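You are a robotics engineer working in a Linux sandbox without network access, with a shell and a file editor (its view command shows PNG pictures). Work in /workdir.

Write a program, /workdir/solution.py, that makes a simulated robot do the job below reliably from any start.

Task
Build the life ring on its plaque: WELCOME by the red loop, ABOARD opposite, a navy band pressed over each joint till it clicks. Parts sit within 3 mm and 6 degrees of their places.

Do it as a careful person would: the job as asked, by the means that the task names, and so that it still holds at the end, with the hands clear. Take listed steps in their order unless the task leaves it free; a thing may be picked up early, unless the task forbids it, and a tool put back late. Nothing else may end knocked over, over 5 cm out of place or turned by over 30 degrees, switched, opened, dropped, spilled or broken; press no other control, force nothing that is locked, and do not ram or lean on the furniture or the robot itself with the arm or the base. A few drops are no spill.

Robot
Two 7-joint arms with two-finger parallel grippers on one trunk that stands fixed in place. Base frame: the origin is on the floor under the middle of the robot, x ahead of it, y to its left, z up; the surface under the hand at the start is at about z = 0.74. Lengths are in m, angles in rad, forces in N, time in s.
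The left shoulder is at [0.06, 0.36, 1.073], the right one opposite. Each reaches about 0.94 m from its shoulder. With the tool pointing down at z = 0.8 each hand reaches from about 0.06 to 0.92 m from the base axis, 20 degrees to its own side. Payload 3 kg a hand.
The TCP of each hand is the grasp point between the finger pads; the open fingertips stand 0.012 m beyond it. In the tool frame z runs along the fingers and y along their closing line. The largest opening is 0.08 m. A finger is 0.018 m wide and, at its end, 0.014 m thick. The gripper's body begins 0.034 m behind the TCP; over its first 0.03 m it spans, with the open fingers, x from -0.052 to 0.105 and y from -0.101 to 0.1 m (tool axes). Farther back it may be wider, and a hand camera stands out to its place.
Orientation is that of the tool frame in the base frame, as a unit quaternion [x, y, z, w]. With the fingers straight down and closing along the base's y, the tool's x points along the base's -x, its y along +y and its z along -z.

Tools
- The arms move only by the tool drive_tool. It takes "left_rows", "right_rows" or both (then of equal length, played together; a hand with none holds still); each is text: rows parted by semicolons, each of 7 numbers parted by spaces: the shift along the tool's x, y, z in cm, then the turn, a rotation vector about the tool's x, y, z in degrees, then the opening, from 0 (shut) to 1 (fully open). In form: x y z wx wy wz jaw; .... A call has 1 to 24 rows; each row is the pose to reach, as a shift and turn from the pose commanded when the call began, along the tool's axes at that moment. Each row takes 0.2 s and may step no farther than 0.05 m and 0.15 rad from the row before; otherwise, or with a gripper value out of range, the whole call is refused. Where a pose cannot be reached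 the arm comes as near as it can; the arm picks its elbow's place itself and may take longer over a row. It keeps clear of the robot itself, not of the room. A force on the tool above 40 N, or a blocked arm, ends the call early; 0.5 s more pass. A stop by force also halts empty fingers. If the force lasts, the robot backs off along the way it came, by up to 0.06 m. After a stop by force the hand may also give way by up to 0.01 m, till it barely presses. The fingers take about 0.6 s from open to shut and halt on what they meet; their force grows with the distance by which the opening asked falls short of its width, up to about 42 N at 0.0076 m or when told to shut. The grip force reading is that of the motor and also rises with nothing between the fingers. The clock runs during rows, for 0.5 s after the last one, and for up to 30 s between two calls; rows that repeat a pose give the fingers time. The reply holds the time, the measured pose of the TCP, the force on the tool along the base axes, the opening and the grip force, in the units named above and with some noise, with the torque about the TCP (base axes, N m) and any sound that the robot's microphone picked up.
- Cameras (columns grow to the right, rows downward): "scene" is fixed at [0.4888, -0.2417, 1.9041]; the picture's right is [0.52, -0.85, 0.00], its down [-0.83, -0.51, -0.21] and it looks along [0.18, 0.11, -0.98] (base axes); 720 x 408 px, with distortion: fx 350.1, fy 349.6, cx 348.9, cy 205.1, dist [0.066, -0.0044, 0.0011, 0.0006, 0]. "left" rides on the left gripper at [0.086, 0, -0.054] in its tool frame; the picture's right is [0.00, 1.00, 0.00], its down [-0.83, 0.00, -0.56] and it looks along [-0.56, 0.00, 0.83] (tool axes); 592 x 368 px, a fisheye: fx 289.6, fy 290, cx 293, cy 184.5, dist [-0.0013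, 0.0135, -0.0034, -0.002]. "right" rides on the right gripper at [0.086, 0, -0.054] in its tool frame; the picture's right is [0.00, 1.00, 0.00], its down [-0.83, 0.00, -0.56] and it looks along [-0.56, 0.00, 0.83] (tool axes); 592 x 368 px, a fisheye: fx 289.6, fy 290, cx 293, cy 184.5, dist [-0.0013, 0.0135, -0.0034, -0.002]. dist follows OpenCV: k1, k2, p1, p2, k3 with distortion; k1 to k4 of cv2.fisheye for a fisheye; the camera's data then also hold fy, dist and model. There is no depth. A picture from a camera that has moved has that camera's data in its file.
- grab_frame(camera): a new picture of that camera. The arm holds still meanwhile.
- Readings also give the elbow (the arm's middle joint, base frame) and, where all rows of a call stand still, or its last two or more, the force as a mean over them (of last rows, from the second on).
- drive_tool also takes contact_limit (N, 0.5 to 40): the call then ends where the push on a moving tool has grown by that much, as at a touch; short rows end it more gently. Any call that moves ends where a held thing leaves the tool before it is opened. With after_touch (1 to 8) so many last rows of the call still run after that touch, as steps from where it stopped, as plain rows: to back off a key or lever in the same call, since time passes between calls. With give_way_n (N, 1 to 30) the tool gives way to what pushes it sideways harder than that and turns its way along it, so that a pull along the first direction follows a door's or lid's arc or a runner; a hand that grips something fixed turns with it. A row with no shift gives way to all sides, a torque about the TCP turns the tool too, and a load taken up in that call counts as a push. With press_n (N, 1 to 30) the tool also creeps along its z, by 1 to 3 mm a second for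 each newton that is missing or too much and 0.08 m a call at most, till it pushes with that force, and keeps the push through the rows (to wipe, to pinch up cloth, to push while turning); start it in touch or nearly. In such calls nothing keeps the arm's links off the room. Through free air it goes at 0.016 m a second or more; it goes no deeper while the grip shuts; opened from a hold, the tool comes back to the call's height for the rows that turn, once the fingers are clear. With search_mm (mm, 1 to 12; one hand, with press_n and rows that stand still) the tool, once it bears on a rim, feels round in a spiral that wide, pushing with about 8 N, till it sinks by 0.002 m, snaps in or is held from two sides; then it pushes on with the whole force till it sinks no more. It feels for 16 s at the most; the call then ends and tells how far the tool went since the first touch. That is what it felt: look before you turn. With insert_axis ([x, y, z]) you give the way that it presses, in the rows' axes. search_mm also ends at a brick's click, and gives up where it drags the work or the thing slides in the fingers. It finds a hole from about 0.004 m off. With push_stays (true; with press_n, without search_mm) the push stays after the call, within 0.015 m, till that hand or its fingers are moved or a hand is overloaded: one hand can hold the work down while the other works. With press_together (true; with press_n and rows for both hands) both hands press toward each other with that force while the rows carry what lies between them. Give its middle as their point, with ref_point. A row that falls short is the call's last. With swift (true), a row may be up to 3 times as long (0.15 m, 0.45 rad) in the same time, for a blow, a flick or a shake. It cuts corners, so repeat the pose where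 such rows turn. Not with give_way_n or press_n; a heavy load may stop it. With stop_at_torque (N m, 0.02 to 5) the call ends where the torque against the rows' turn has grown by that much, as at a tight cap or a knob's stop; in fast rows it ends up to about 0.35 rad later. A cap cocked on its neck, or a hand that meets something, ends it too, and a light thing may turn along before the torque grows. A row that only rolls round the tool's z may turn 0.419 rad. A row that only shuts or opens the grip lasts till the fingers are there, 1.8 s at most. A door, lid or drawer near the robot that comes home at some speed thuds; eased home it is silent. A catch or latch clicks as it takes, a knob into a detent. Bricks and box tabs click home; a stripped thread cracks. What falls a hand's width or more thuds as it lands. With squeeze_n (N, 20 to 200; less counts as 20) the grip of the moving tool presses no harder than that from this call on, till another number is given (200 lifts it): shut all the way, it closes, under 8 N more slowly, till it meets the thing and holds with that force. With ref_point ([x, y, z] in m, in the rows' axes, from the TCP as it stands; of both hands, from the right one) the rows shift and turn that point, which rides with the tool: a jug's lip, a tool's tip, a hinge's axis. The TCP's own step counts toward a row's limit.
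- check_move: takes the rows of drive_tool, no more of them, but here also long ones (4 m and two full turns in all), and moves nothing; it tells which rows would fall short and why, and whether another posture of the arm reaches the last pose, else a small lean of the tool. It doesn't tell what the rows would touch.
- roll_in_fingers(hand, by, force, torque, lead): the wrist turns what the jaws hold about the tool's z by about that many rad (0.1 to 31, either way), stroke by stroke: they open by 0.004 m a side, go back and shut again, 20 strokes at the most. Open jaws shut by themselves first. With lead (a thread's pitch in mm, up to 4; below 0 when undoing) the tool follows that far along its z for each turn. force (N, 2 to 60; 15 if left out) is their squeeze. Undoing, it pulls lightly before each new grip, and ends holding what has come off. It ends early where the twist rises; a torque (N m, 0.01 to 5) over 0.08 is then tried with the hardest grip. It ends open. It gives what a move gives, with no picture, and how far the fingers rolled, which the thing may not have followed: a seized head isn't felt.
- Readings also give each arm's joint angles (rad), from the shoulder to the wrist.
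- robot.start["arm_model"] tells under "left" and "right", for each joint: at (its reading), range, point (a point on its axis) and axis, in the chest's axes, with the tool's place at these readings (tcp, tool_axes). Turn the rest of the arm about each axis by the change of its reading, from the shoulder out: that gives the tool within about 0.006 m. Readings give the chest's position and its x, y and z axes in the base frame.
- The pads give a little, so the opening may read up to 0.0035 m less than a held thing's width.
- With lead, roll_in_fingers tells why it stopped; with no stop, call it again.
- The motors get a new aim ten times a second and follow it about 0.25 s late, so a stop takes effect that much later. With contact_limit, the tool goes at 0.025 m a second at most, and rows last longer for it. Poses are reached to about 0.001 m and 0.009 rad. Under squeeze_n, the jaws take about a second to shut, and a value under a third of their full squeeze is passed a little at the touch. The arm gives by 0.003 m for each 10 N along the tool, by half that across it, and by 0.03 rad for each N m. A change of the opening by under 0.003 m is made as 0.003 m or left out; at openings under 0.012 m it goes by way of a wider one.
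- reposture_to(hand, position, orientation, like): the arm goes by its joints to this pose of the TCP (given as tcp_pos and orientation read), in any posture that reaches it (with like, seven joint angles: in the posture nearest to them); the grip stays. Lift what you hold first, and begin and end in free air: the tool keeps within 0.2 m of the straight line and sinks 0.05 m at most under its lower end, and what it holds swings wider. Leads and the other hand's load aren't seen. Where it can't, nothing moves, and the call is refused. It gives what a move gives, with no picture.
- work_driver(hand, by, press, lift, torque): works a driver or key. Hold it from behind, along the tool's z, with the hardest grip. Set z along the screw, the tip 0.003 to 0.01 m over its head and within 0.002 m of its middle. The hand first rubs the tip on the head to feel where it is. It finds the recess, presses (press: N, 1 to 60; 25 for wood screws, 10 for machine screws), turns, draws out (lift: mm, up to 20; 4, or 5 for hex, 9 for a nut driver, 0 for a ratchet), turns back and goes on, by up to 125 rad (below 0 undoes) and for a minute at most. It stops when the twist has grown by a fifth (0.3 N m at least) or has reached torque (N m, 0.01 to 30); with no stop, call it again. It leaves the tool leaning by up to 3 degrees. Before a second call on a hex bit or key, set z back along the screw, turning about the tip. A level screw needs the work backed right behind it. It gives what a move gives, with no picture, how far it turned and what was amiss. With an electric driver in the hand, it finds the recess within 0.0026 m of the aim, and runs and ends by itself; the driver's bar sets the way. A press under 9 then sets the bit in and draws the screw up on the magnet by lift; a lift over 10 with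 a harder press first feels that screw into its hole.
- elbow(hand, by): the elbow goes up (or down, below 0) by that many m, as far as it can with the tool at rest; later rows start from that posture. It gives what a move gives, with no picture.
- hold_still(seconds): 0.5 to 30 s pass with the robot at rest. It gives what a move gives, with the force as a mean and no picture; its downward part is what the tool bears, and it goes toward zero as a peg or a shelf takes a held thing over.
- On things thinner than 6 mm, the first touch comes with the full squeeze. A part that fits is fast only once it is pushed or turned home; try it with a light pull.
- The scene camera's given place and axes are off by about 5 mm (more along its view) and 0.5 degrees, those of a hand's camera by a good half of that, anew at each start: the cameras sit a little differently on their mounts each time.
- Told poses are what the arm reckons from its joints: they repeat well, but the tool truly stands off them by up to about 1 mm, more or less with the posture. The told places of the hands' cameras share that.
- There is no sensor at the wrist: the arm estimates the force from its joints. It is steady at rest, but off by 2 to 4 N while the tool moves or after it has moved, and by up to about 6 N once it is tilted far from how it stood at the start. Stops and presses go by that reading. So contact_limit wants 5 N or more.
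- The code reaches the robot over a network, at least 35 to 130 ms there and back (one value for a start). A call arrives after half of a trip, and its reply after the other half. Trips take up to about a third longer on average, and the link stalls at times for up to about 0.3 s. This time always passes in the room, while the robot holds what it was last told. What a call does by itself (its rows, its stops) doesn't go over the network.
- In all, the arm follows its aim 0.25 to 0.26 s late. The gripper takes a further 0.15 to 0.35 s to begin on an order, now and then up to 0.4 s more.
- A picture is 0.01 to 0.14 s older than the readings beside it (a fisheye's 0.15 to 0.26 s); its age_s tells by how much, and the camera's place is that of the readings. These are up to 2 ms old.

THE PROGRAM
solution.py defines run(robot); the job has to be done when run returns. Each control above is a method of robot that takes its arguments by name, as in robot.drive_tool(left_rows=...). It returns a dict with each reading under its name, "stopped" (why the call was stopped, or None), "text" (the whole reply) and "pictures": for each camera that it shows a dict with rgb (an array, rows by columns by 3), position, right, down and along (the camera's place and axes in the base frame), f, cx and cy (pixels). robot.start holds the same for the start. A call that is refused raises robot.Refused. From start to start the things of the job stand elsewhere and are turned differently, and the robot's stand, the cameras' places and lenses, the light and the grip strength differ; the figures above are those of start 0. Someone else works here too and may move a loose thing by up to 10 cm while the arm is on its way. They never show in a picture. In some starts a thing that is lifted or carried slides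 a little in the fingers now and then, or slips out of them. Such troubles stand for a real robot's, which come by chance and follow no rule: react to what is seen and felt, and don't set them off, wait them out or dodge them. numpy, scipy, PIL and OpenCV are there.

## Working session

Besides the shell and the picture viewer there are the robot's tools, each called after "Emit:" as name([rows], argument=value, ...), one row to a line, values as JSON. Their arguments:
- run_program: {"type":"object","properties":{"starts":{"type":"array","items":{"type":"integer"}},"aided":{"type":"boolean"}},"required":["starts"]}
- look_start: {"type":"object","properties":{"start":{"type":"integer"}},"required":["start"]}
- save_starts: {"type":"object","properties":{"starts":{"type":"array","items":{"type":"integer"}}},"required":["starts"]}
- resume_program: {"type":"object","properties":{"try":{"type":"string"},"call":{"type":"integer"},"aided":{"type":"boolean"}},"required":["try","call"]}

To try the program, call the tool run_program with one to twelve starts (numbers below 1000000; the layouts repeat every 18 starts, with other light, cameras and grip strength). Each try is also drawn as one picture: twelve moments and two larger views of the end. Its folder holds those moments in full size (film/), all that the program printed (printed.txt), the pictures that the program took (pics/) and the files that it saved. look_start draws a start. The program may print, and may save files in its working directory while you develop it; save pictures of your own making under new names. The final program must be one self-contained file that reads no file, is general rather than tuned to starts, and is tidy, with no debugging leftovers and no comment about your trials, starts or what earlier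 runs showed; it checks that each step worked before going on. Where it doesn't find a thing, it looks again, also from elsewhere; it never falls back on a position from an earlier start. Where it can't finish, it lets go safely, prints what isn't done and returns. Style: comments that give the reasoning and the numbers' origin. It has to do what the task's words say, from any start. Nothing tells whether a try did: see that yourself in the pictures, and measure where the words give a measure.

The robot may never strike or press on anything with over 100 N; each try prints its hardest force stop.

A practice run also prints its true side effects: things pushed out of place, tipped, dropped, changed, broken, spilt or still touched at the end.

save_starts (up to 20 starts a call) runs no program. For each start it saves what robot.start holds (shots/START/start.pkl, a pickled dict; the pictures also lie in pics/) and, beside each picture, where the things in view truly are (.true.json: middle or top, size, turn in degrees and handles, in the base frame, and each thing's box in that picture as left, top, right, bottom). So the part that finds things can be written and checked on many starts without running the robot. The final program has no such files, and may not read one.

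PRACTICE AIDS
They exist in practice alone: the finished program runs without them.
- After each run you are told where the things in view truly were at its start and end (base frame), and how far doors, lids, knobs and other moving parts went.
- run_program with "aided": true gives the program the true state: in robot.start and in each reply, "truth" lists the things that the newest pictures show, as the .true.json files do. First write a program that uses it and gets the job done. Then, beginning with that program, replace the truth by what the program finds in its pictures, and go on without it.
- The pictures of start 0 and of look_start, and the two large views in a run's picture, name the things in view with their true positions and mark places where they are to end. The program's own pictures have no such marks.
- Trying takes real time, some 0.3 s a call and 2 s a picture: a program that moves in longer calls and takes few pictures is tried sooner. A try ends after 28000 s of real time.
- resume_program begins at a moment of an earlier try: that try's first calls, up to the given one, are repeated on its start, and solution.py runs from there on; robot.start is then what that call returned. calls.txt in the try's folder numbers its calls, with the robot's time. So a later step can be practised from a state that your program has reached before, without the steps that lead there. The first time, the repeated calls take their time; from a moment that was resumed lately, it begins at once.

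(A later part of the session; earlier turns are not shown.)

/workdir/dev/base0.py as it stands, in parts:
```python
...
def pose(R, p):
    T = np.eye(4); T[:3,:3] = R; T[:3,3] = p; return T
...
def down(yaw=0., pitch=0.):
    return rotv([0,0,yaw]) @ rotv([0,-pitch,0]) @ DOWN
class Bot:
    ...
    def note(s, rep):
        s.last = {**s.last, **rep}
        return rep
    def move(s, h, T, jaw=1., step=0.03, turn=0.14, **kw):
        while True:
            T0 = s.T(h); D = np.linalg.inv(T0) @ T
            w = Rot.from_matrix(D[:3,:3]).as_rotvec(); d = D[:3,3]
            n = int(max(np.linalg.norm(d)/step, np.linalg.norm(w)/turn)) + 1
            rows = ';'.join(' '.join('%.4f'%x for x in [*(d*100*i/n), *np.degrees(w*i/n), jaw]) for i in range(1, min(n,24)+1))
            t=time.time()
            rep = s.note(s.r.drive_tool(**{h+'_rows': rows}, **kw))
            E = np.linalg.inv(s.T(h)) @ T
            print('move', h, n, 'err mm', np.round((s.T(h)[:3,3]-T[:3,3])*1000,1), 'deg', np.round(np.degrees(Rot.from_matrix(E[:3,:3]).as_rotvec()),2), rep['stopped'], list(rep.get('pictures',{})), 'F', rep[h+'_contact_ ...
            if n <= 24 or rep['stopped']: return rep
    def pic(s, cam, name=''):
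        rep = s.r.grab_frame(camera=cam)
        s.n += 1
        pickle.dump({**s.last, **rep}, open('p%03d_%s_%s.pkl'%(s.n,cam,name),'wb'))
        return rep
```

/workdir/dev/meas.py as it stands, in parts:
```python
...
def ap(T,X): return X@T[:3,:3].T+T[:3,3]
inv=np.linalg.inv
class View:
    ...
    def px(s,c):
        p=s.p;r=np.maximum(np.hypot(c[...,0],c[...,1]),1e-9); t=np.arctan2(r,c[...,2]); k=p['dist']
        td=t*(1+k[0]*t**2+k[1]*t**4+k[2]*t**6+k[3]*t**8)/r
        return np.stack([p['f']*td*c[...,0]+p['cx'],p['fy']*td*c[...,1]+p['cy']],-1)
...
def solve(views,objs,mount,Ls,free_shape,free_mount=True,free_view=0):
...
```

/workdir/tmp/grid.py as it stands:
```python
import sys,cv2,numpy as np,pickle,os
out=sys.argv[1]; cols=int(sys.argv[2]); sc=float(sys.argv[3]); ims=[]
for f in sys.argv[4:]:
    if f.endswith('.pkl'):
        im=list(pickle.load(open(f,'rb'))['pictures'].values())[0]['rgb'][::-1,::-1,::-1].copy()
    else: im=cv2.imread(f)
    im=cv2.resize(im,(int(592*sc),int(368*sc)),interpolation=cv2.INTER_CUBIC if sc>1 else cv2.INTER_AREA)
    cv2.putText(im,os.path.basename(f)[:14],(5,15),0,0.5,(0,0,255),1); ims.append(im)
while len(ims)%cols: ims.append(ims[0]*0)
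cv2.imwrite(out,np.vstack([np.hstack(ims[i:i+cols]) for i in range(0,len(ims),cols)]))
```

View /workdir/tmp/a.png

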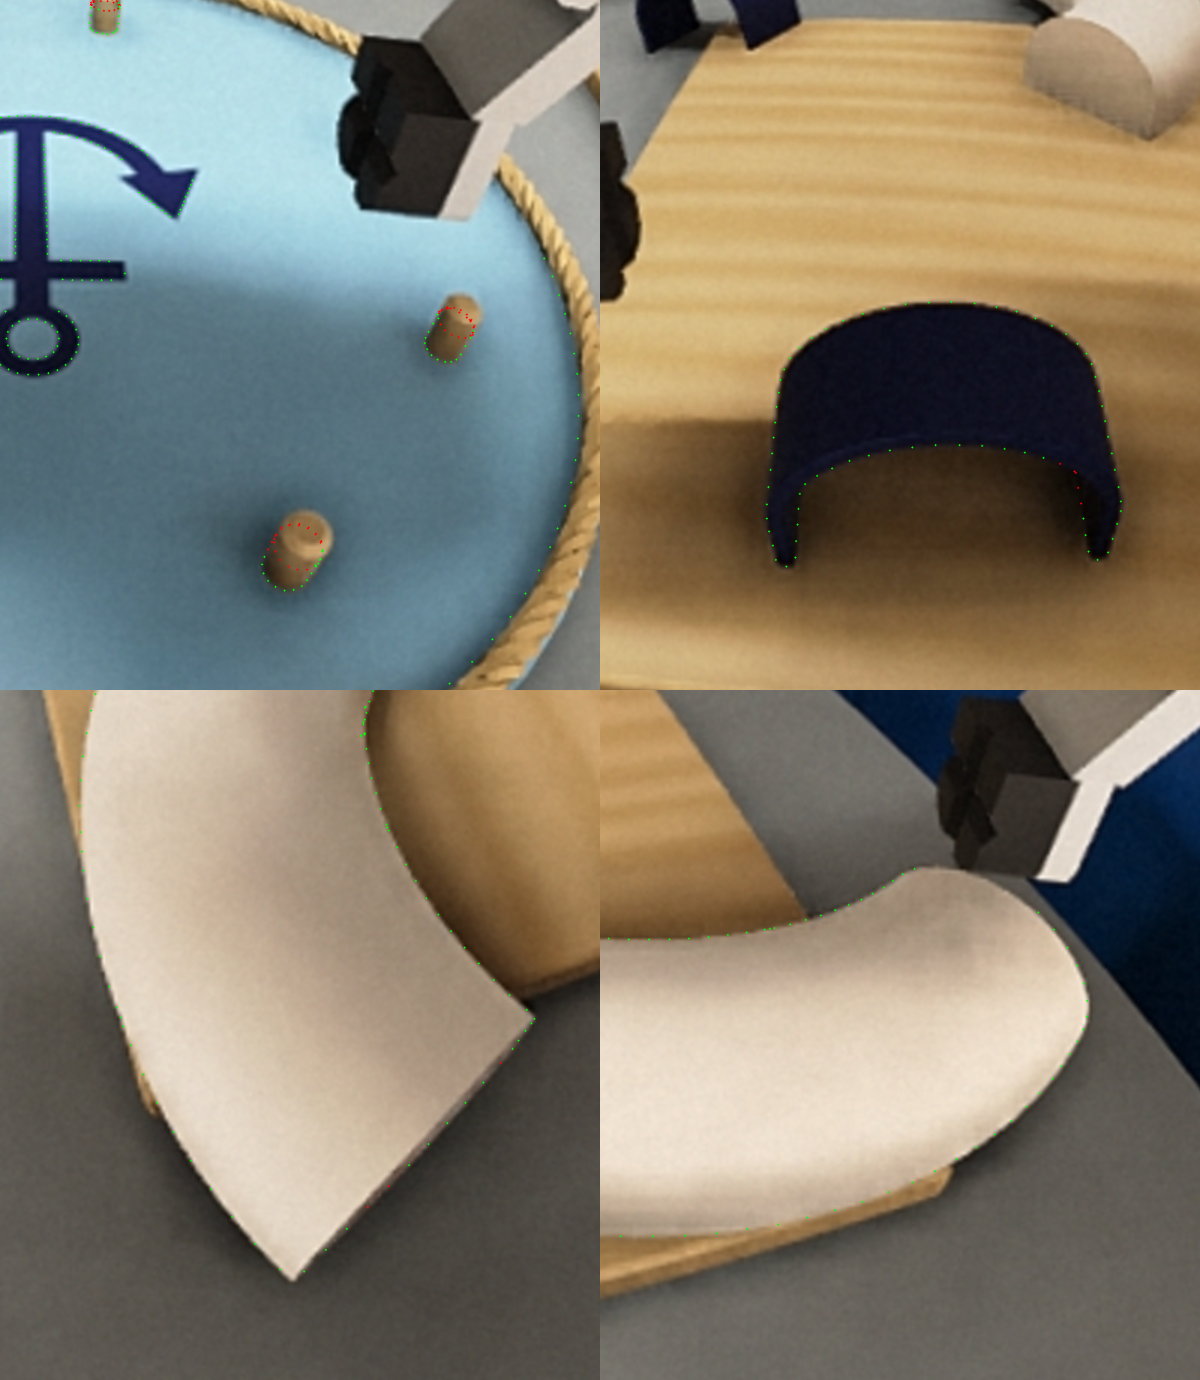

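```bash
cd /workdir; python3 - <<'E'
s=open('dev/base0.py').read()
s=s.replace("""for x in [*(d*100*i/n), *np.degrees(w*i/n), jaw]) for i in range(1, min(n,24)+1))""","""for x in [*(d*100*i/n), *np.degrees(w*i/n), jaw]) for i in ([*range(1, n+1),n,n])[:24])""")
s=s.replace("list(rep.get('pictures',{})), ","'z', rep[h+'_tcp_pos'][2], {k:v for k,v in rep.items() if k not in s.r.start and 'allow' not in k}, ").replace(", round(time.time()-t,1))",")")
open('dev/base0.py','w').write(s)
E
cat > dev/ex2.py <<'E'
def run(robot):
    b = Bot(robot); R='right'; L='left'
    b.move(L, pose(down(), [0.55,0.36,1.0]))
    for y,p,x in [(0,0,[0.66,-0.033,0.90]),(0,-.3,[0.70,-0.033,0.88]),(0,0,[0.68,-0.033,0.82]),(0,0,[0.65,-0.033,0.80]),(0,.4,[0.66,-0.033,0.84]),(.8,0,[0.66,-0.08,0.80]),(1.57,0,[0.72,-0.10,0.80]),(1.57,0,[0.71,-0.08,0.88]),(-1.57,0,[0.72,0.0,0.86]),(-3,0,[0.75,-0.033,0.86])]:
        b.move(R, pose(down(y,p), x)); b.pic(R,'plaque')
    b.move(R, pose(down(-2.5), [0.683,-0.309,0.86]))
    for yaw in (-2.5,-1.57,-.77, 0., 0.8):
        b.move(R, pose(down(yaw,0), [0.683,-0.309,0.81])); b.pic(R,'band')
    b.move(R, pose(down(0,.5), [0.63,-0.309,0.82])); b.pic(R,'band')
    b.move(R, pose(down(-0.77,0), [0.666,-0.487,0.85])); b.pic(R,'q')
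    for yaw in (-3.2,-1.95,-0.38, 1.19):
        b.move(R, pose(down(yaw,0), [0.666,-0.487,0.81])); b.pic(R,'q')
    b.move(R, pose(down(1.7,0.3), [0.64,-0.58,0.82])); b.pic(R,'q')
    print('PICK')
    q=np.array([0.6578,-0.4828]); y=np.radians(68)
    b.move(R, pose(down(y), [*q,0.82]))
    b.move(R, pose(down(y), [*q,0.764]),step=.01); b.pic(R,'pre')
    rep=b.move(R, b.T(R), jaw=0); print(rep['right_grasp_force']); b.pic(R,'shut')
    b.move(R, pose(down(y), [*q,0.85]),jaw=0); b.pic(R,'held')
    b.move(R, pose(down(0), [0.62,-0.12,1.05]),jaw=0); b.pic(R,'held')
    b.move(L, pose(down(-1.57,1.2), [0.62,0.10,1.0])); b.pic(L,'side')
    b.move(L, pose(down(-1.57,1.0), [0.62,0.10,1.12])); b.pic(L,'side')
    b.move(R, pose(down(1.57), [0.62,-0.12,1.05]),jaw=0); b.pic(L,'side')
    b.move(R, pose(down(1.57,0.9), [0.62,-0.08,1.1]),jaw=0); b.pic(L,'under')
    b.move(L, pose(down(), [0.55,0.36,1.0]))
    print('PLACE')
    c=np.array([0.7295,-0.0328]); a=np.radians(179.77+90); t=c+0.088*np.array([np.cos(a),np.sin(a)]); y=a-np.pi/2-2*np.pi
    b.move(R, pose(down(0), [0.62,-0.2,0.9]),jaw=0)
    b.move(R, pose(down(-1.5), [*t,0.85]),jaw=0)
    b.move(R, pose(down(y), [*t,0.82]),jaw=0); b.pic(R,'over')
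    b.move(R, pose(down(y), [*t,0.784]),jaw=0,step=.01); b.move(R, pose(down(y), [*t,0.784]),jaw=0); b.pic(R,'over')
    for i in range(10):
        rep=b.note(robot.drive_tool(right_rows='0 0 .2 0 0 0 0;0 0 .2 0 0 0 0;0 0 .2 0 0 0 0;0 0 .2 0 0 0 0'))
        print(rep['right_tcp_pos'],rep['right_contact_force'],rep['right_torque'],rep['stopped'],{k:v for k,v in rep.items() if k not in robot.start and 'allow' not in k})
        if rep['right_contact_force'][2]>25: break
    print([l for l in rep['text'].split('\n') if not l.startswith(('left','right_','chest'))])
    b.pic(R,'in')
    b.move(R, b.T(R), jaw=0.62); b.pic(R,'open')
    b.move(R, pose(down(y), [*t,0.84]),jaw=0.62); b.pic(R,'done')
    print('PULL')
    b.move(R, pose(down(-1.5), [0.66,-.05,0.84]),jaw=0.3)
    a=np.radians(179.77-27); t=c+0.088*np.array([np.cos(a),np.sin(a)])
    b.move(R, pose(down(0), [*t,0.82]),jaw=0.3)
    b.move(R, pose(down(0), [*t,0.767]),jaw=0.3,contact_limit=8)
    b.move(R, b.T(R), jaw=0); b.pic(R,'peg')
    b.move(R, pose(down(0), [t[0]-.01,t[1],0.767]),jaw=0,contact_limit=20)
    b.move(R, pose(down(0), [t[0]-.08,t[1],0.767]),jaw=0,contact_limit=20)
    b.move(R, b.T(R), jaw=0.3)
    T=b.T(R); T[2,3]=0.88; b.move(R,T,jaw=.3); b.pic(R,'end')
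E
cat dev/base0.py dev/ex2.py > solution.py
```

```text
(no output)
```

Emit:
run_program(starts=[0], aided=true)

```text
start 0: the program ran to its end; ended at 126 s after 96 calls; force stops 0; side effects: none; picture: runs/003_start0/film.png
truly, at the start (base frame, m): round plaque middle [0.711, -0.033, 0.753], turned 90.0 degrees; welcome ring quarter middle [0.843, 0.424, 0.763], turned 93.0 degrees; aboard ring quarter middle [0.698, 0.431, 0.763], turned 174.0 degrees; plain ring quarter middle [0.878, -0.369, 0.763], turned 179.0 degrees; plain ring quarter middle [0.666, -0.487, 0.763], turned 68.0 degrees; navy band middle [0.865, 0.227, 0.765], turned 83.0 degrees; navy band middle [0.656, 0.199, 0.761], turned -126.0 degrees; navy band middle [0.887, -0.236, 0.761], turned -168.0 degrees; navy band middle [0.683, -0.309, 0.765], turned 46.0 degrees; life ring parts board middle [0.759, -0.383, 0.744], turned -94.0 degrees; life ring parts board middle [0.791, 0.322, 0.744], turned -101.0 degrees
truly, at the end (base frame, m): round plaque middle [0.638, -0.019, 0.753], turned 102.0 degrees; welcome ring quarter middle [0.843, 0.424, 0.763], turned 93.0 degrees; aboard ring quarter middle [0.698, 0.431, 0.763], turned 174.0 degrees; plain ring quarter middle [0.878, -0.369, 0.763], turned 179.0 degrees; plain ring quarter middle [0.666, -0.094, 0.768], turned -111.0 degrees; navy band middle [0.865, 0.227, 0.765], turned 83.0 degrees; navy band middle [0.656, 0.199, 0.761], turned -126.0 degrees; navy band middle [0.887, -0.236, 0.761], turned -168.0 degrees; navy band middle [0.683, -0.309, 0.765], turned 46.0 degrees; life ring parts board middle [0.791, 0.322, 0.744], turned -101.0 degrees
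truly, parts that move: left small pail handle turns from 0 (shut) to 266 (open) degrees: -0 at the start, -0 to -0 on the way, -0 at the end
0.1203, 0.8197] [0.8, 1.9, 0.3] [-0.2, -0.02, 0.12] None {'left_mean force': [0.69, -0.62, 1.36], 'right_mean force': [0.86, 1.89, 0.28]}
[0.7293, -0.12, 0.8173] [1.3, 0.5, -1.2] [-0.02, 0.03, 0.1] None {'left_mean force': [0.67, -0.63, 1.36], 'right_mean force': [1.21, 0.61, -1.34]}
[0.7285, -0.1206, 0.8152] [0.9, 0.5, -0.9] [-0.05, 0.04, 0.06] None {'left_mean force': [0.7, -0.64, 1.37], 'right_mean force': [0.62, 0.66, -0.75]}
['clock: 104.0', "right joints allow a turn about the tool's z of: [0.0, -5.76]"]
move right 1 err mm [0.  0.  0.1] deg [ 0. -0. -0.] None z 0.8153 {'left_mean force': [0.72, -0.65, 1.35], 'right_mean force': [0.88, 0.59, -0.45]} F [0.8, 0.6, 0.0] w 0.0491 t 105.7
move right 7 err mm [ -0.6   0.2 -24.8] deg [ 0.    0.12 48.64] None z 0.8152 {'right hand out of reach, approached as far as the arm can': 'row 1 (row 1: joint 7 at its end (1 is at the shoulder); short by 0.003 m and 0.122 rad)'} F [0.8, 0.7, -0.3] w 0.0491 t 106.6
PULL
move right 6 err mm [ 0.1  0.2 -0.5] deg [ 0.25 -0.07 -0.17] None z 0.8395 {'left_mean force': [0.15, -0.14, 1.82], 'right_mean force': [1.13, 0.06, 0.0]} F [1.4, -0.2, 0.0] w 0.0242 t 108.9
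move right 11 err mm [ 0.2 -0.3  0.6] deg [-0.   -0.34  0.34] None z 0.8206 {'left_mean force': [0.54, -0.45, 1.86], 'right_mean force': [-0.04, 0.16, 0.76]} F [-0.5, 0.7, 1.5] w 0.0242 t 112.1
move right 2 err mm [-0.1  0.2 -0.4] deg [ 0.23  0.11 -0.34] None z 0.7666 {'left_mean force': [0.51, -0.47, 1.85], 'right_mean force': [-1.87, 0.21, -1.09]} F [-2.4, 0.3, -1.2] w 0.0242 t 115.2
move right 1 err mm [ 0.  -0.4  0.2] deg [-0.11  0.    0.  ] None z 0.7668 {'left_mean force': [0.53, -0.48, 1.87], 'right_mean force': [-2.09, -0.27, -0.95]} F [-1.9, -0.2, -1.0] w 0.0077 t 116.8
move right 1 err mm [ 1.3 -1.9 -0.3] deg [0.   0.23 0.23] None z 0.7667 {'left_mean force': [0.52, -0.47, 1.88], 'right_mean force': [3.25, 0.36, 0.92]} F [3.1, 0.4, 0.7] w 0.0077 t 118.3
move right 3 err mm [-0.3  0.4  0. ] deg [-0.23 -0.11 -0.23] None z 0.767 {'left_mean force': [0.26, -0.69, 2.14], 'right_mean force': [4.92, 0.01, 1.6]} F [5.0, 0.1, 1.6] w 0.0075 t 122.2
move right 1 err mm [-1.   1.6  0.6] deg [-0. -0.  0.] None z 0.7676 {'left_mean force': [0.26, -0.7, 2.14], 'right_mean force': [2.0, 0.2, -0.48]} F [1.2, 0.3, -0.7] w 0.0237 t 123.6
move right 4 err mm [ 0.5  0.2 -0.5] deg [-0. -0.  0.] None z 0.8795 {'left_mean force': [-0.67, -0.49, 2.11], 'right_mean force': [-0.35, 0.64, -0.27]} F [-0.7, 0.9, -0.8] w 0.0237 t 125.4
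```

```bash
cd /workdir/runs/003_start0; sed -n '/PICK/,/PULL/p' printed.txt | sed "s/'[a-z]*_mean force': \[[^]]*\]//g" | cut -c1-260 | head -19; ls *.pkl | tr '\n' ' '| cut -c480-; python3 /workdir/tmp/grid.py /workdir/tmp/a.png 3 0.9 p02[3-9]*.pkl p030* p037*
```

```text
PICK
move right 5 err mm [-0.3  0.4 -0.1] deg [-0.03 -0.16  0.24] None z 0.8199 {, } F [0.1, 1.2, -2.0] w 0.08 t 54.0
move right 6 err mm [ 0.3 -0.1 -0.6] deg [ 0.13 -0.19 -0.17] None z 0.7634 {, } F [-0.5, 1.4, -0.7] w 0.08 t 56.2
move right 1 err mm [ 0.  -0.1  0.1] deg [ 0. -0. -0.] None z 0.7635 {, } F [-0.7, 1.3, -0.3] w 0.0442 t 58.1
42.2
move right 3 err mm [-0.3 -0.6 -0.3] deg [ 0.19  0.13 -0.17] None z 0.8497 {, } F [0.9, 2.2, -1.4] w 0.0442 t 59.9
move right 14 err mm [-2.8  0.3  0.4] deg [-0.11  0.23  0.57] None z 1.0504 {, } F [0.8, 1.7, -1.3] w 0.0442 t 63.8
move left 14 err mm [-0.2  0.4  0.1] deg [ 0.23 -0.03  0.09] None z 1.0001 {, } F [0.5, -0.9, 0.9] w 0.08 t 67.7
move left 4 err mm [ 0.3 -0.4  0.5] deg [-0.12  0.18 -0.17] None z 1.1205 {, } F [0.2, -1.8, 0.7] w 0.08 t 69.6
move right 12 err mm [ 0.6 -0.2  0. ] deg [ 0.16  0.32 -0.12] None z 1.05 {, } F [-0.7, 1.2, -0.6] w 0.0442 t 73.1
move right 7 err mm [-0.5 -0.1 -0.4] deg [ 0.04 -0.32  0.03] None z 1.0996 {, } F [0.7, -1.6, -0.6] w 0.0442 t 75.6
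move left 13 err mm [0.3 0.6 0.5] deg [0.23 0.11 0.11] None z 1.0005 {, } F [0.7, -0.8, 2.3] w 0.08 t 79.3
PLACE
move right 13 err mm [ 0.3  0.1 -0.5] deg [0.11 0.23 0.23] None z 0.8995 {, } F [-1.3, -0.6, 0.0] w 0.0442 t 82.9
move right 11 err mm [ 0.8  0.1 -0.5] deg [ 0.01 -0.16 -0.25] None z 0.8495 {, } F [-0.2, 1.2, -0.6] w 0.0442 t 86.1
move right 12 err mm [ 0.4  0.9 15.8] deg [-0.12  0.24 48.64] None z 0.8358 {'right hand out of reach, approached as far as the arm can': 'row 7 (row 7: joint 7 at its end (1 is at the shoulder); short by 0.003 m and 0.157 rad)'} F [0.7, 1.0, -0.4] w 0.0442 t 
move right 7 err mm [ 0.3  0.1 51.4] deg [ 0.    0.12 48.64] None z 0.8354 {'right hand out of reach, approached as far as the arm can': 'row 1 (row 1: joint 7 at its end (1 is at the shoulder); short by 0.007 m and 0.122 rad)'} F [0.6, 0.9, -0.2] w 0.0442 t 8
move right 7 err mm [ 0.3  0.1 51.4] deg [ 0.    0.12 48.64] None z 0.8354 {'right hand out of reach, approached as far as the arm can': 'row 1 (row 1: joint 7 at its end (1 is at the shoulder); short by 0.007 m and 0.122 rad)'} F [0.4, 1.1, -0.2] w 0.0442 t 8
[0.7294, -0.1206, 0.8329] [-0.2, 2.1, 1.3] [-0.26, -0.08, 0.18] None {, }
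l p025_right_held.pkl p026_right_held.pkl p027_left_side.pkl p028_left_side.pkl p029_left_side.pkl p030_left_under.pkl p031_right_over.pkl p032_right_over.pkl p033_right_in.pkl p034_right_open.pkl p035_right_done.pkl p036_right_peg.pkl p037_right_end.pkl 
```

View /workdir/tmp/a.png

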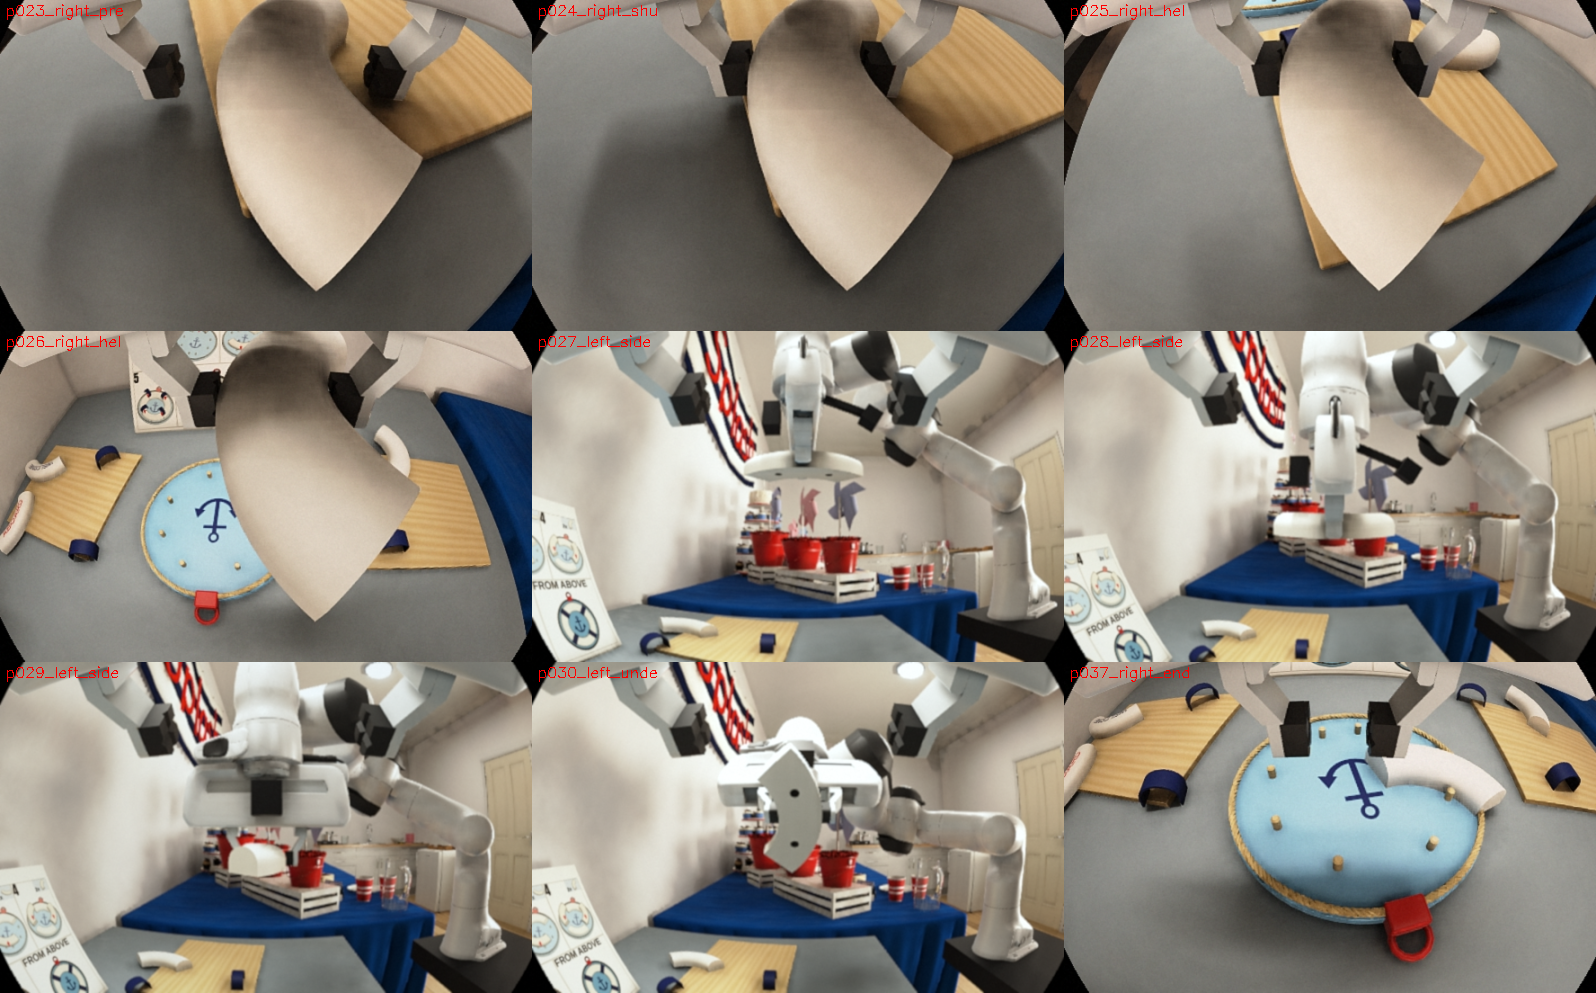

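```bash
cd /workdir; cat > dev/meas2.py <<'E'
from meas import *
fs=sorted(glob.glob('runs/003_start0/p0*.pkl'));views=[View(f) for f in fs[:23]]
mount,((T0,p0),(T1,p1),(T2,p2))=pickle.load(open('tmp/meas.pkl','rb'))
p0.update(ph=11.5,pc=1.2)
objs=[dict(f=plaque,p=p0,T=T0,views=range(10),ch=[0,0.3,0.7]),dict(f=band,p=p1,T=T1,views=range(10,16),ch=[.6,.4,0]),dict(f=quarter,p=p2,T=T2,views=range(16,23),ch=None)]
objs[0]['ch']=[-.4,0.2,0.9]
mount,_=solve(views,objs,mount,[4,3,2],True)
mount,dv=solve(views,objs,mount,[2,2],True,True,0.2)
pickle.dump((mount,[(o['T'],o['p']) for o in objs]),open('tmp/meas2.pkl','wb'))
def tool(d,h):
    T=np.eye(4);T[:3,:3]=Rot.from_quat(d[h+'_orientation']).as_matrix();T[:3,3]=d[h+'_tcp_pos'];return T
ims=[]
for i,ax in((26,0),(27,0),(28,1)):
    v=View(fs[i]);g=(np.arange(520)-260)*.0005;z=(np.arange(560)-500)*.0005
    X=np.zeros((560,520,3));X[...,ax]=g;X[...,2]=z[:,None]
    im=cv2.remap(v.p['rgb'][...,::-1],v.px(ap(inv(v.T)@tool(v.d,'right'),X)).astype('f4'),None,cv2.INTER_CUBIC)
    im[20::40,::3]=(0,255,0);im[::3,20::40]=(0,255,0);im[500]=(0,0,255);im[:,260]=(0,0,255);ims.append(im)
cv2.imwrite('tmp/a.png',np.hstack(ims))
E
time python3 dev/meas2.py | cut -c1-420
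```

```text
4 mount [ 3.19  0.51 -0.34 -5.41 -2.45  4.86] mad [0.19, 0.28, 0.23, 0.34, 0.21, 0.15, 0.38, 0.24, 0.91, 0.18, 0.16, 0.17, 0.09, 0.09, 0.09, 0.11, 0.36, 0.26, 0.43, 0.14, 0.26, 0.41, 0.37]
3 mount [ 2.92  0.17 -0.43 -7.38 -1.15  3.13] mad [0.18, 0.23, 0.23, 0.34, 0.18, 0.14, 0.3, 0.19, 0.92, 0.17, 0.11, 0.2, 0.09, 0.1, 0.09, 0.1, 0.15, 0.26, 0.34, 0.15, 0.14, 0.22, 0.22]
2 mount [ 2.89  0.21 -0.43 -7.4  -0.95  3.07] mad [0.18, 0.22, 0.22, 0.35, 0.17, 0.12, 0.29, 0.18, 0.94, 0.16, 0.1, 0.2, 0.08, 0.1, 0.1, 0.09, 0.16, 0.23, 0.37, 0.16, 0.11, 0.18, 0.18]
[ 0.7296 -0.0332  0.7535] 179.92 {'rx': 31.75, 'ro': 8.52, 'ri': 4.92, 'sh': 3.3, 's0': 10.9, 's1': 16.44, 'sl': 18.33, 'ax': -8.15, 'ao': 31.56, 'ai': 25.19, 'f1x': -18.31, 'f1y': 37.31, 'f2x': -1.78, 'f2y': 30.56, 'f3x': -12.4, 'f3y': 22.31, 'R': 87.98, 'a0': 26.94, 'a1': 21.01, 'a2': 14.0, 'pr': 3.99, 'ph': 11.88, 'pc': 0.97, 'rr': 121.61, 'rt': 2.6, 'rz': 2.56}
[ 0.6836 -0.3093  0.7482] 91.0 {'w': 26.12, 'h0': 12.45, 'h': 31.61, 'wi': 23.87, 'hi': 28.83, 'l': 12.78, 'wf': 23.56, 'wb': 26.19, 'h1': 10.66}
[ 0.6598 -0.4849  0.7479] 158.07 {'R': 88.11, 'w': 21.98, 'h0': 11.75, 'h': 28.5, 'half': 44.18, 'pw': 1.93, 'wb': 21.92}
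2 mount [ 2.93  0.31 -0.23 -6.11 -1.26  2.59] mad [0.15, 0.14, 0.16, 0.17, 0.17, 0.14, 0.14, 0.12, 0.14, 0.16, 0.08, 0.11, 0.08, 0.07, 0.07, 0.07, 0.14, 0.18, 0.12, 0.12, 0.11, 0.1, 0.15]
2 mount [ 2.92  0.48 -0.3  -5.97 -1.37  2.58] mad [0.14, 0.13, 0.16, 0.17, 0.17, 0.13, 0.14, 0.12, 0.14, 0.15, 0.09, 0.09, 0.08, 0.07, 0.07, 0.08, 0.16, 0.15, 0.12, 0.1, 0.11, 0.09, 0.16]
[ 0.7296 -0.0331  0.7533] 179.93 {'rx': 31.69, 'ro': 8.54, 'ri': 4.92, 'sh': 3.3, 's0': 10.94, 's1': 16.45, 'sl': 18.35, 'ax': -7.9, 'ao': 31.68, 'ai': 25.32, 'f1x': -18.25, 'f1y': 37.3, 'f2x': -1.76, 'f2y': 30.55, 'f3x': -12.39, 'f3y': 22.29, 'R': 87.92, 'a0': 26.96, 'a1': 20.99, 'a2': 14.0, 'pr': 3.99, 'ph': 11.72, 'pc': 0.75, 'rr': 122.29, 'rt': 3.32, 'rz': 2.79}
[ 0.6836 -0.3093  0.7484] 91.0 {'w': 26.11, 'h0': 12.34, 'h': 31.6, 'wi': 23.85, 'hi': 28.89, 'l': 12.75, 'wf': 23.52, 'wb': 26.14, 'h1': 10.7}
[ 0.6598 -0.4846  0.7481] 158.09 {'R': 88.0, 'w': 22.01, 'h0': 10.96, 'h': 28.06, 'half': 44.27, 'pw': 2.01, 'wb': 22.0}
[[ 0.   0.   0.1 -0.  -0.   0. ]
 [ 0.2  0.2  0.1 -0.   0.   0. ]
 [ 0.  -0.1  0.2  0.  -0.   0. ]
 [-0.   0.2 -0.2 -0.  -0.  -0. ]
 [ 0.1 -0.   0.  -0.   0.1 -0. ]
 [-0.  -0.  -0.   0.  -0.   0. ]
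 [ 0.  -0.1  0.3  0.1  0.  -0. ]
 [ 0.3  0.1 -0.  -0.   0.  -0. ]
 [-0.3 -1.  -0.4  0.   0.  -0.1]
 [-0.   0.1 -0.1 -0.  -0.   0. ]
 [ 0.   0.  -0.  -0.   0.  -0. ]
 [ 0.1  0.1  0.1 -0.   0.  -0. ]
 [ 0.  -0.  -0.   0.   0.   0. ]
 [-0.  -0.   0.   0.  -0.   0. ]
 [-0.  -0.  -0.   0.  -0.   0. ]
 [-0.  -0.   0.   0.  -0.   0. ]
 [ 0.  -0.   0.   0.   0.  -0. ]
 [ 0.   0.1  0.  -0.   0.   0. ]
 [-0.  -0.6  0.   0.   0.  -0. ]
 [ 0.  -0.3 -0.1  0.   0.   0. ]
 [-0.  -0.   0.   0.  -0.   0. ]
 [ 0.   0.2  0.  -0.   0.  -0. ]
 [-0.  -0.  -0.1 -0.   0.  -0. ]]
real	0m41.500s
user	0m46.405s
sys	0m0.420s
```

View /workdir/tmp/a.png

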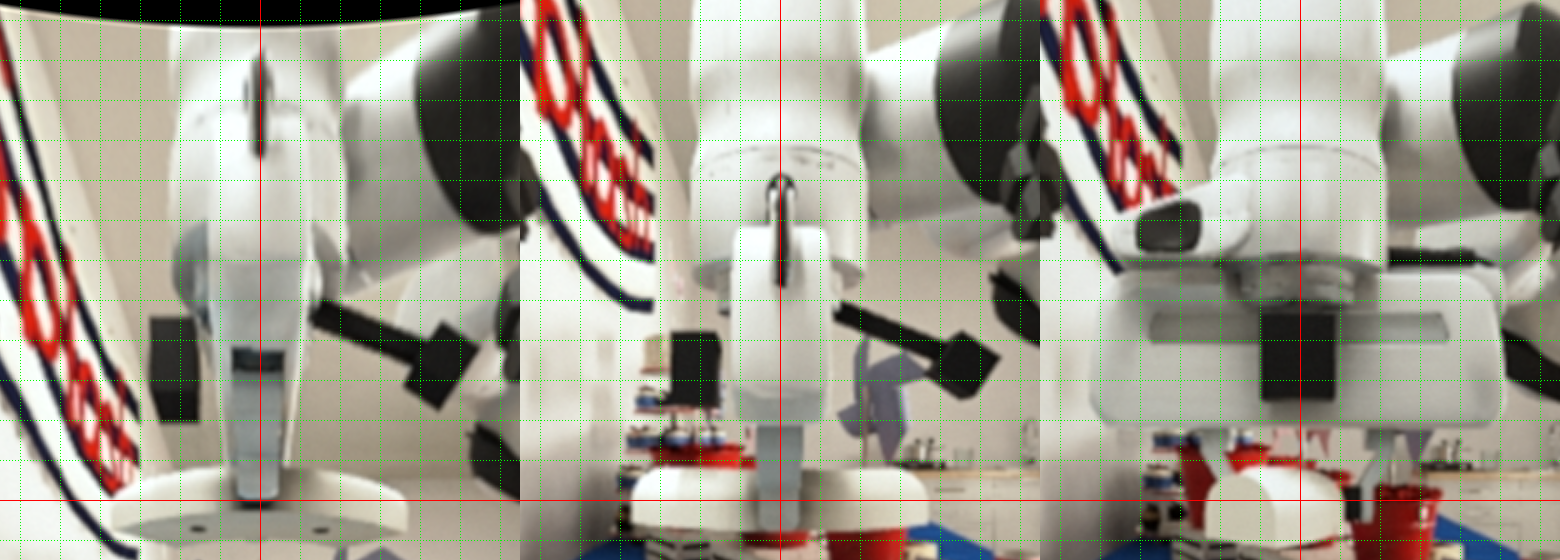

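```bash
cd /workdir
python3 - <<'E'
import pickle,glob,numpy as np
from scipy.spatial.transform import Rotation as Rot
for f in sorted(glob.glob('runs/003_start0/p0*.pkl')):
    d=pickle.load(open(f,'rb')); R=Rot.from_quat(d['right_orientation']).as_matrix(); p=d['right_tcp_pos']
    yaw=np.arctan2(-R[0,1],R[1,1]); hd=np.arctan2(p[1]+.36,p[0]-.06)
    print(f[16:20],d['right_joint angles'],round(hd-yaw,2),round(np.arccos(-R[2,2]),2))
E
```

```text
p001 [0.365, 0.606, 0.157, 1.66, -0.115, 0.885, 0.569] 0.5 0.0
p002 [0.33, 0.963, 0.187, 1.049, -0.023, 1.407, 0.463] 0.47 0.3
p003 [0.379, 0.791, 0.127, 1.56, -0.122, 0.799, 0.555] 0.49 0.0
p004 [0.4, 0.757, 0.12, 1.688, -0.136, 0.707, 0.592] 0.51 0.01
p005 [0.642, 0.632, -0.159, 1.922, -0.4, 0.264, 0.895] 0.5 0.4
p006 [0.162, 0.749, 0.297, 1.744, -0.316, 0.696, -0.173] -0.36 0.0
p007 [0.04, 0.908, 0.417, 1.491, -0.445, 0.838, -0.951] -1.19 0.0
p008 [0.035, 0.764, 0.468, 1.524, -0.394, 0.946, -0.951] -1.17 0.0
p009 [-0.204, 1.436, 1.379, 1.197, -1.375, 1.442, -3.643] 2.17 0.0
p010 [-0.182, 1.41, 1.314, 1.084, -1.302, 1.428, -2.421] 3.44 0.01
p011 [-0.984, 1.374, 1.321, 1.815, -1.433, 1.281, -2.997] 2.58 0.0
p012 [-1.021, 1.576, 1.456, 1.81, -1.6, 1.457, -3.648] 1.92 0.0
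p013 [-1.021, 1.576, 1.456, 1.81, -1.6, 1.457, -3.644] 1.93 0.0
p014 [-1.021, 1.576, 1.456, 1.81, -1.6, 1.457, -3.644] 1.93 0.0
p015 [-1.021, 1.576, 1.456, 1.81, -1.6, 1.457, -3.644] 1.93 0.0
p016 [-1.021, 1.576, 1.456, 1.81, -1.6, 1.457, -3.644] 1.93 0.0
p017 [-1.021, 1.576, 1.456, 1.81, -1.6, 1.457, -3.644] 1.93 0.0
p018 [-1.295, 1.408, 1.347, 1.836, -1.47, 1.316, -2.573] -3.29 0.0
p019 [-1.319, 1.539, 1.433, 1.836, -1.578, 1.428, -3.641] 1.92 0.0
p020 [-1.319, 1.539, 1.433, 1.836, -1.576, 1.428, -3.639] 1.92 0.0
p021 [-1.274, 1.33, 1.293, 1.838, -1.398, 1.246, -0.691] -1.4 0.0
p022 [-1.454, 1.428, 1.347, 1.723, -1.152, 1.306, -1.538] -2.06 0.3
p023 [-1.234, 1.312, 1.175, 1.843, -1.41, 1.133, -0.663] -1.39 0.0
p024 [-1.234, 1.312, 1.175, 1.843, -1.41, 1.133, -0.663] -1.39 0.0
p025 [-1.3, 1.21, 1.312, 1.89, -1.286, 1.227, -0.693] -1.39 0.0
p026 [-0.777, 0.843, 1.522, 1.815, -0.869, 1.372, 0.937] 0.4 0.0
p027 [-0.777, 0.841, 1.52, 1.815, -0.867, 1.37, 0.944] 0.4 0.0
p028 [-0.777, 0.841, 1.52, 1.815, -0.867, 1.37, 0.944] 0.4 0.0
p029 [-0.761, 1.07, 1.646, 1.778, -1.061, 1.534, -0.538] -1.16 0.01
p030 [-0.97, 1.478, 1.745, 1.997, -0.904, 0.934, -0.668] -1.11 0.89
p031 [1.192, 1.518, -1.45, 1.421, 1.501, 1.464, 2.073] 2.64 0.0
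p032 [1.192, 1.52, -1.452, 1.422, 1.501, 1.461, 2.073] 2.64 0.0
p033 [1.192, 1.553, -1.44, 1.421, 1.534, 1.445, 2.072] 2.64 0.0
p034 [1.192, 1.553, -1.44, 1.421, 1.534, 1.445, 2.072] 2.64 0.0
p035 [1.192, 1.553, -1.44, 1.421, 1.534, 1.445, 2.072] 2.64 0.0
p036 [1.384, 1.422, -1.199, 1.47, 1.377, 1.218, -0.019] 0.56 0.0
p037 [1.695, 1.234, -1.375, 1.81, 1.274, 1.312, -0.038] 0.63 0.0
```

```bash
cd /workdir
cat > dev/p1_geom.py <<'E'
import itertools

import cv2
import numpy as np
from scipy.ndimage import gaussian_filter1d
from scipy.spatial import cKDTree
from scipy.spatial.transform import Rotation

MM = 0.001
DEG = np.pi / 180
inv = np.linalg.inv
norm = np.linalg.norm


# --------------------------------------------------------------------------------------
# Poses (4 x 4 matrices)
# --------------------------------------------------------------------------------------

def unit(v):
    return v / np.maximum(norm(v, axis=-1, keepdims=True), 1e-12)


def wrap(angle):
    return (angle + np.pi) % (2 * np.pi) - np.pi


def frame(position=(0, 0, 0), rotvec=(0, 0, 0)):
    pose = np.eye(4)
    pose[:3, :3] = cv2.Rodrigues(np.array(rotvec, float))[0]
    pose[:3, 3] = position
    return pose


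def shift(x=0.0, y=0.0, z=0.0):
    return frame((x, y, z))


def turn(x=0.0, y=0.0, z=0.0):
    return frame(rotvec=(x, y, z))


def rotvec_of(pose):
    return Rotation.from_matrix(pose[:3, :3]).as_rotvec()


def apply(pose, points):
    return points @ pose[:3, :3].T + pose[:3, 3]


def gap(a, b):
    """Distance and angle between two poses."""
    return norm(a[:3, 3] - b[:3, 3]), norm(rotvec_of(inv(a) @ b))


def swing(a, b):
    """The shortest turn that takes direction a to direction b, as a rotation vector."""
    axis = np.cross(a, b)
    return unit(axis) * np.arctan2(norm(axis), np.dot(a, b))


def yaw_of(pose):
    return np.arctan2(-pose[0, 1], pose[1, 1])


UP = np.array([0.0, 0.0, 1.0])
FINGERS_DOWN = turn(y=np.pi)


def tool_at(position, yaw=0.0, lean=(0, 0, 0)):
    """Fingers down, the camera looking toward yaw, then leaned by a rotation vector."""
    return frame(position, lean) @ turn(z=yaw) @ FINGERS_DOWN


E
cat > dev/arm0.py <<'E'
import pickle
class Arm:
    def __init__(s, robot, side, state):
        s.robot,s.side,s.state=robot,side,state; s.sign=1 if side=='left' else -1; s.jaw=0.08
        s.shoulder=np.array([0.06,0.36*s.sign,1.073])
    @property
    def pose(s): return frame(s.state[s.side+'_tcp_pos'],Rotation.from_quat(s.state[s.side+'_orientation']).as_rotvec())
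    def coords(s,T):
        lean=swing(-UP,T[:3,2]); yaw=yaw_of(frame(rotvec=-lean)@T); d=T[:3,3]-s.shoulder; mid=np.arctan2(d[1],d[0])-0.785*s.sign
        return np.r_[T[:3,3],mid+wrap(yaw-mid),lean]
    def path(s,A,B,step):
        a,b=s.coords(A),s.coords(B); n=int(max(norm((b-a)[:3])/step,(abs(b-a)[3]+norm((b-a)[4:]))/0.14))+1
        return [tool_at(c[:3],c[3],c[4:]) for c in np.linspace(a,b,n+1)[1:]]
    def rows(s,base,P):
        return {s.side+'_rows':';'.join(' '.join('%.4f'%x for x in [*(D[:3,3]*100),*(rotvec_of(D)/DEG),s.jaw/.08]) for D in [inv(base)@T for T in P])}
    def move(s,T,step=0.04,say='',**kw):
        base=s.pose; P=s.path(base,T,step)+[T]*3
        for i in range(0,len(P),20):
            rep=s.robot.drive_tool(**s.rows(base,P[i:i+20]),**kw); s.state.update(rep); base=P[min(i+19,len(P)-1)]
            ex={k:v for k,v in rep.items() if k not in s.robot.start and 'allow' not in k and 'mean' not in k}
            if say or ex or rep['stopped']: print(say,'e',np.round((s.pose[:3,3]-T[:3,3])*1000,1),np.round(rotvec_of(inv(T)@s.pose)/DEG,1),'F',rep[s.side+'_contact_force'],'w',rep[s.side+'_width'],'q3,7',rep[s.side+'_joint angles'][2::4],rep['stopped'] or '',ex or '',rep['clock'])
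            if rep['stopped']: break
        return rep
    def exact(s,T,**kw):
        s.move(T); s.move(T,**kw)
    def grip(s,w,**kw):
        s.jaw=w; s.move(s.pose,**kw)
    def pic(s,name=''):
        rep=s.robot.grab_frame(camera=s.side); s.state['n']=s.state.get('n',0)+1
        pickle.dump({**s.state,**rep},open('p%03d_%s_%s.pkl'%(s.state['n'],s.side,name),'wb')); return rep
def truth(rep,name,near):
    t=min([t for t in rep['truth'] if name in t['name']],key=lambda t:norm(np.array(t['centre'][:2])-near[:2])); print('   truth',t['name'],t['centre'],t['yaw'],t['tilt'],t['foot_top_z'])
def run(robot):
    st=dict(robot.start); L,R=Arm(robot,'left',st),Arm(robot,'right',st)
    L.move(tool_at([0.42,0.36,1.0]))
    for T in (tool_at([.7,-.3,.9]),tool_at([.9,-.3,.76])):
        print({k:v for k,v in robot.check_move(**R.rows(R.pose,[T])).items() if k!='truth'})
    PL=frame([0.7296,-0.0331,0.754],[0,0,179.93*DEG])
    def pick(A,T,open_=0.07):
        A.jaw=open_; A.move(shift(z=0.07)@T); A.exact(shift(z=.03)@T); A.exact(T); A.grip(0,say='grip'); A.pic('held'); A.move(shift(z=0.06)@T)
    def place(A,T,offs,z0,zs):
        A.move(shift(z=0.06)@T); A.exact(shift(z=0.035)@T,say='hover'); A.pic('over')
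        for o in offs:
            G=T@shift(*np.array(o)*MM); A.exact(shift(z=z0)@G); A.move(shift(z=0.006)@G,step=0.002,contact_limit=6,say='off %s'%(o,)); A.move(shift(z=z0+.004)@G)
        A.exact(shift(z=z0)@T); A.pic('low'); 
        for z in zs:
            D=inv(A.pose)@shift(z=-z*MM)@A.pose
            rep=robot.drive_tool(**A.rows(np.eye(4),[D]*4)); st.update(rep)
            print('  z',np.round((A.pose[:3,3]-T[:3,3])*1000,1),rep.get(A.side+'_mean force'),rep['stopped'] or '',{k:v for k,v in rep.items() if k not in robot.start and 'allow' not in k and 'mean' not in k} or '')
            if rep[A.side+'_contact_force'][2]>26: break
        A.pic('in'); A.move(shift(z=.007)@A.pose); A.grip(0.064,say='open'); A.move(shift(z=0.06)@T); return A.pic('done')
    G=shift(z=0.019)@turn(z=-np.pi/2)@FINGERS_DOWN
    pick(R,frame([0.6578,-0.4839,0.749],[0,0,158*DEG])@G)
    S=PL@turn(z=np.pi/2)@shift(.088); rep=place(R,S@G,[(0,1),(0,2),(0,-2),(2,0),(0,3)],0.016,[2]*16); truth(rep,'plain',S[:3,3]); truth(rep,'plaque',S[:3,3])
    R.move(tool_at([0.45,-0.36,0.95]))
    Q=frame([0.698,0.431,0.749],[0,0,(174-90)*DEG])@shift(0.0094)
    L.move(tool_at([0.68,0.43,0.88])); L.pic('ab')
    G=shift(z=0.019)@turn(z=np.pi/2)@FINGERS_DOWN
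    Q=frame([0.698,0.431,0.749],[0,0,(174+90)*DEG])@shift(0.0094)
    pick(L,Q@shift(z=0.019)@turn(z=-np.pi/2)@FINGERS_DOWN,0.08)
    L.move(tool_at([0.6,0.3,0.85],-1.57),say='x'); L.pic('x')
    L.move(shift(z=.06)@Q@shift(z=0.019)@turn(z=-np.pi/2)@FINGERS_DOWN); L.exact(Q@shift(z=0.0195)@turn(z=-np.pi/2)@FINGERS_DOWN); L.grip(.07); L.move(shift(z=.07)@L.pose)
    Q=frame([0.843,0.424,0.749],[0,0,(93+90)*DEG])@shift(0.0094)
    pick(L,Q@G)
    S=PL@shift(.088); rep=place(L,S@G,[],0.016,[2]*16); truth(rep,'welcome',S[:3,3]); truth(rep,'plaque',S[:3,3])
    L.move(tool_at([0.42,0.36,1.0]))
    pick(R,frame([0.6833,-0.3093,0.749],[0,0,91*DEG])@shift(z=0.019)@turn(z=-np.pi/2)@FINGERS_DOWN)
    S=PL@turn(z=np.pi/4)@shift(.088); rep=place(R,S@G,[],0.022,[2]*20); truth(rep,'band',S[:3,3]); truth(rep,'plaque',S[:3,3])
    R.grip(0)
    for r in (0.105,0.122):
        T=PL@turn(z=-np.pi/4)@shift(r,0,0.012)@turn(z=-np.pi/2)@FINGERS_DOWN
        R.exact(shift(z=0.05)@T); R.exact(shift(z=0.012)@T); R.move(shift(z=-.004)@T,step=.001,contact_limit=6,say='touch %s'%r); R.move(shift(z=.05)@T)
    R.pic('shut')
E
cat dev/p1_geom.py dev/arm0.py > solution.py
```

```text
(no output)
```

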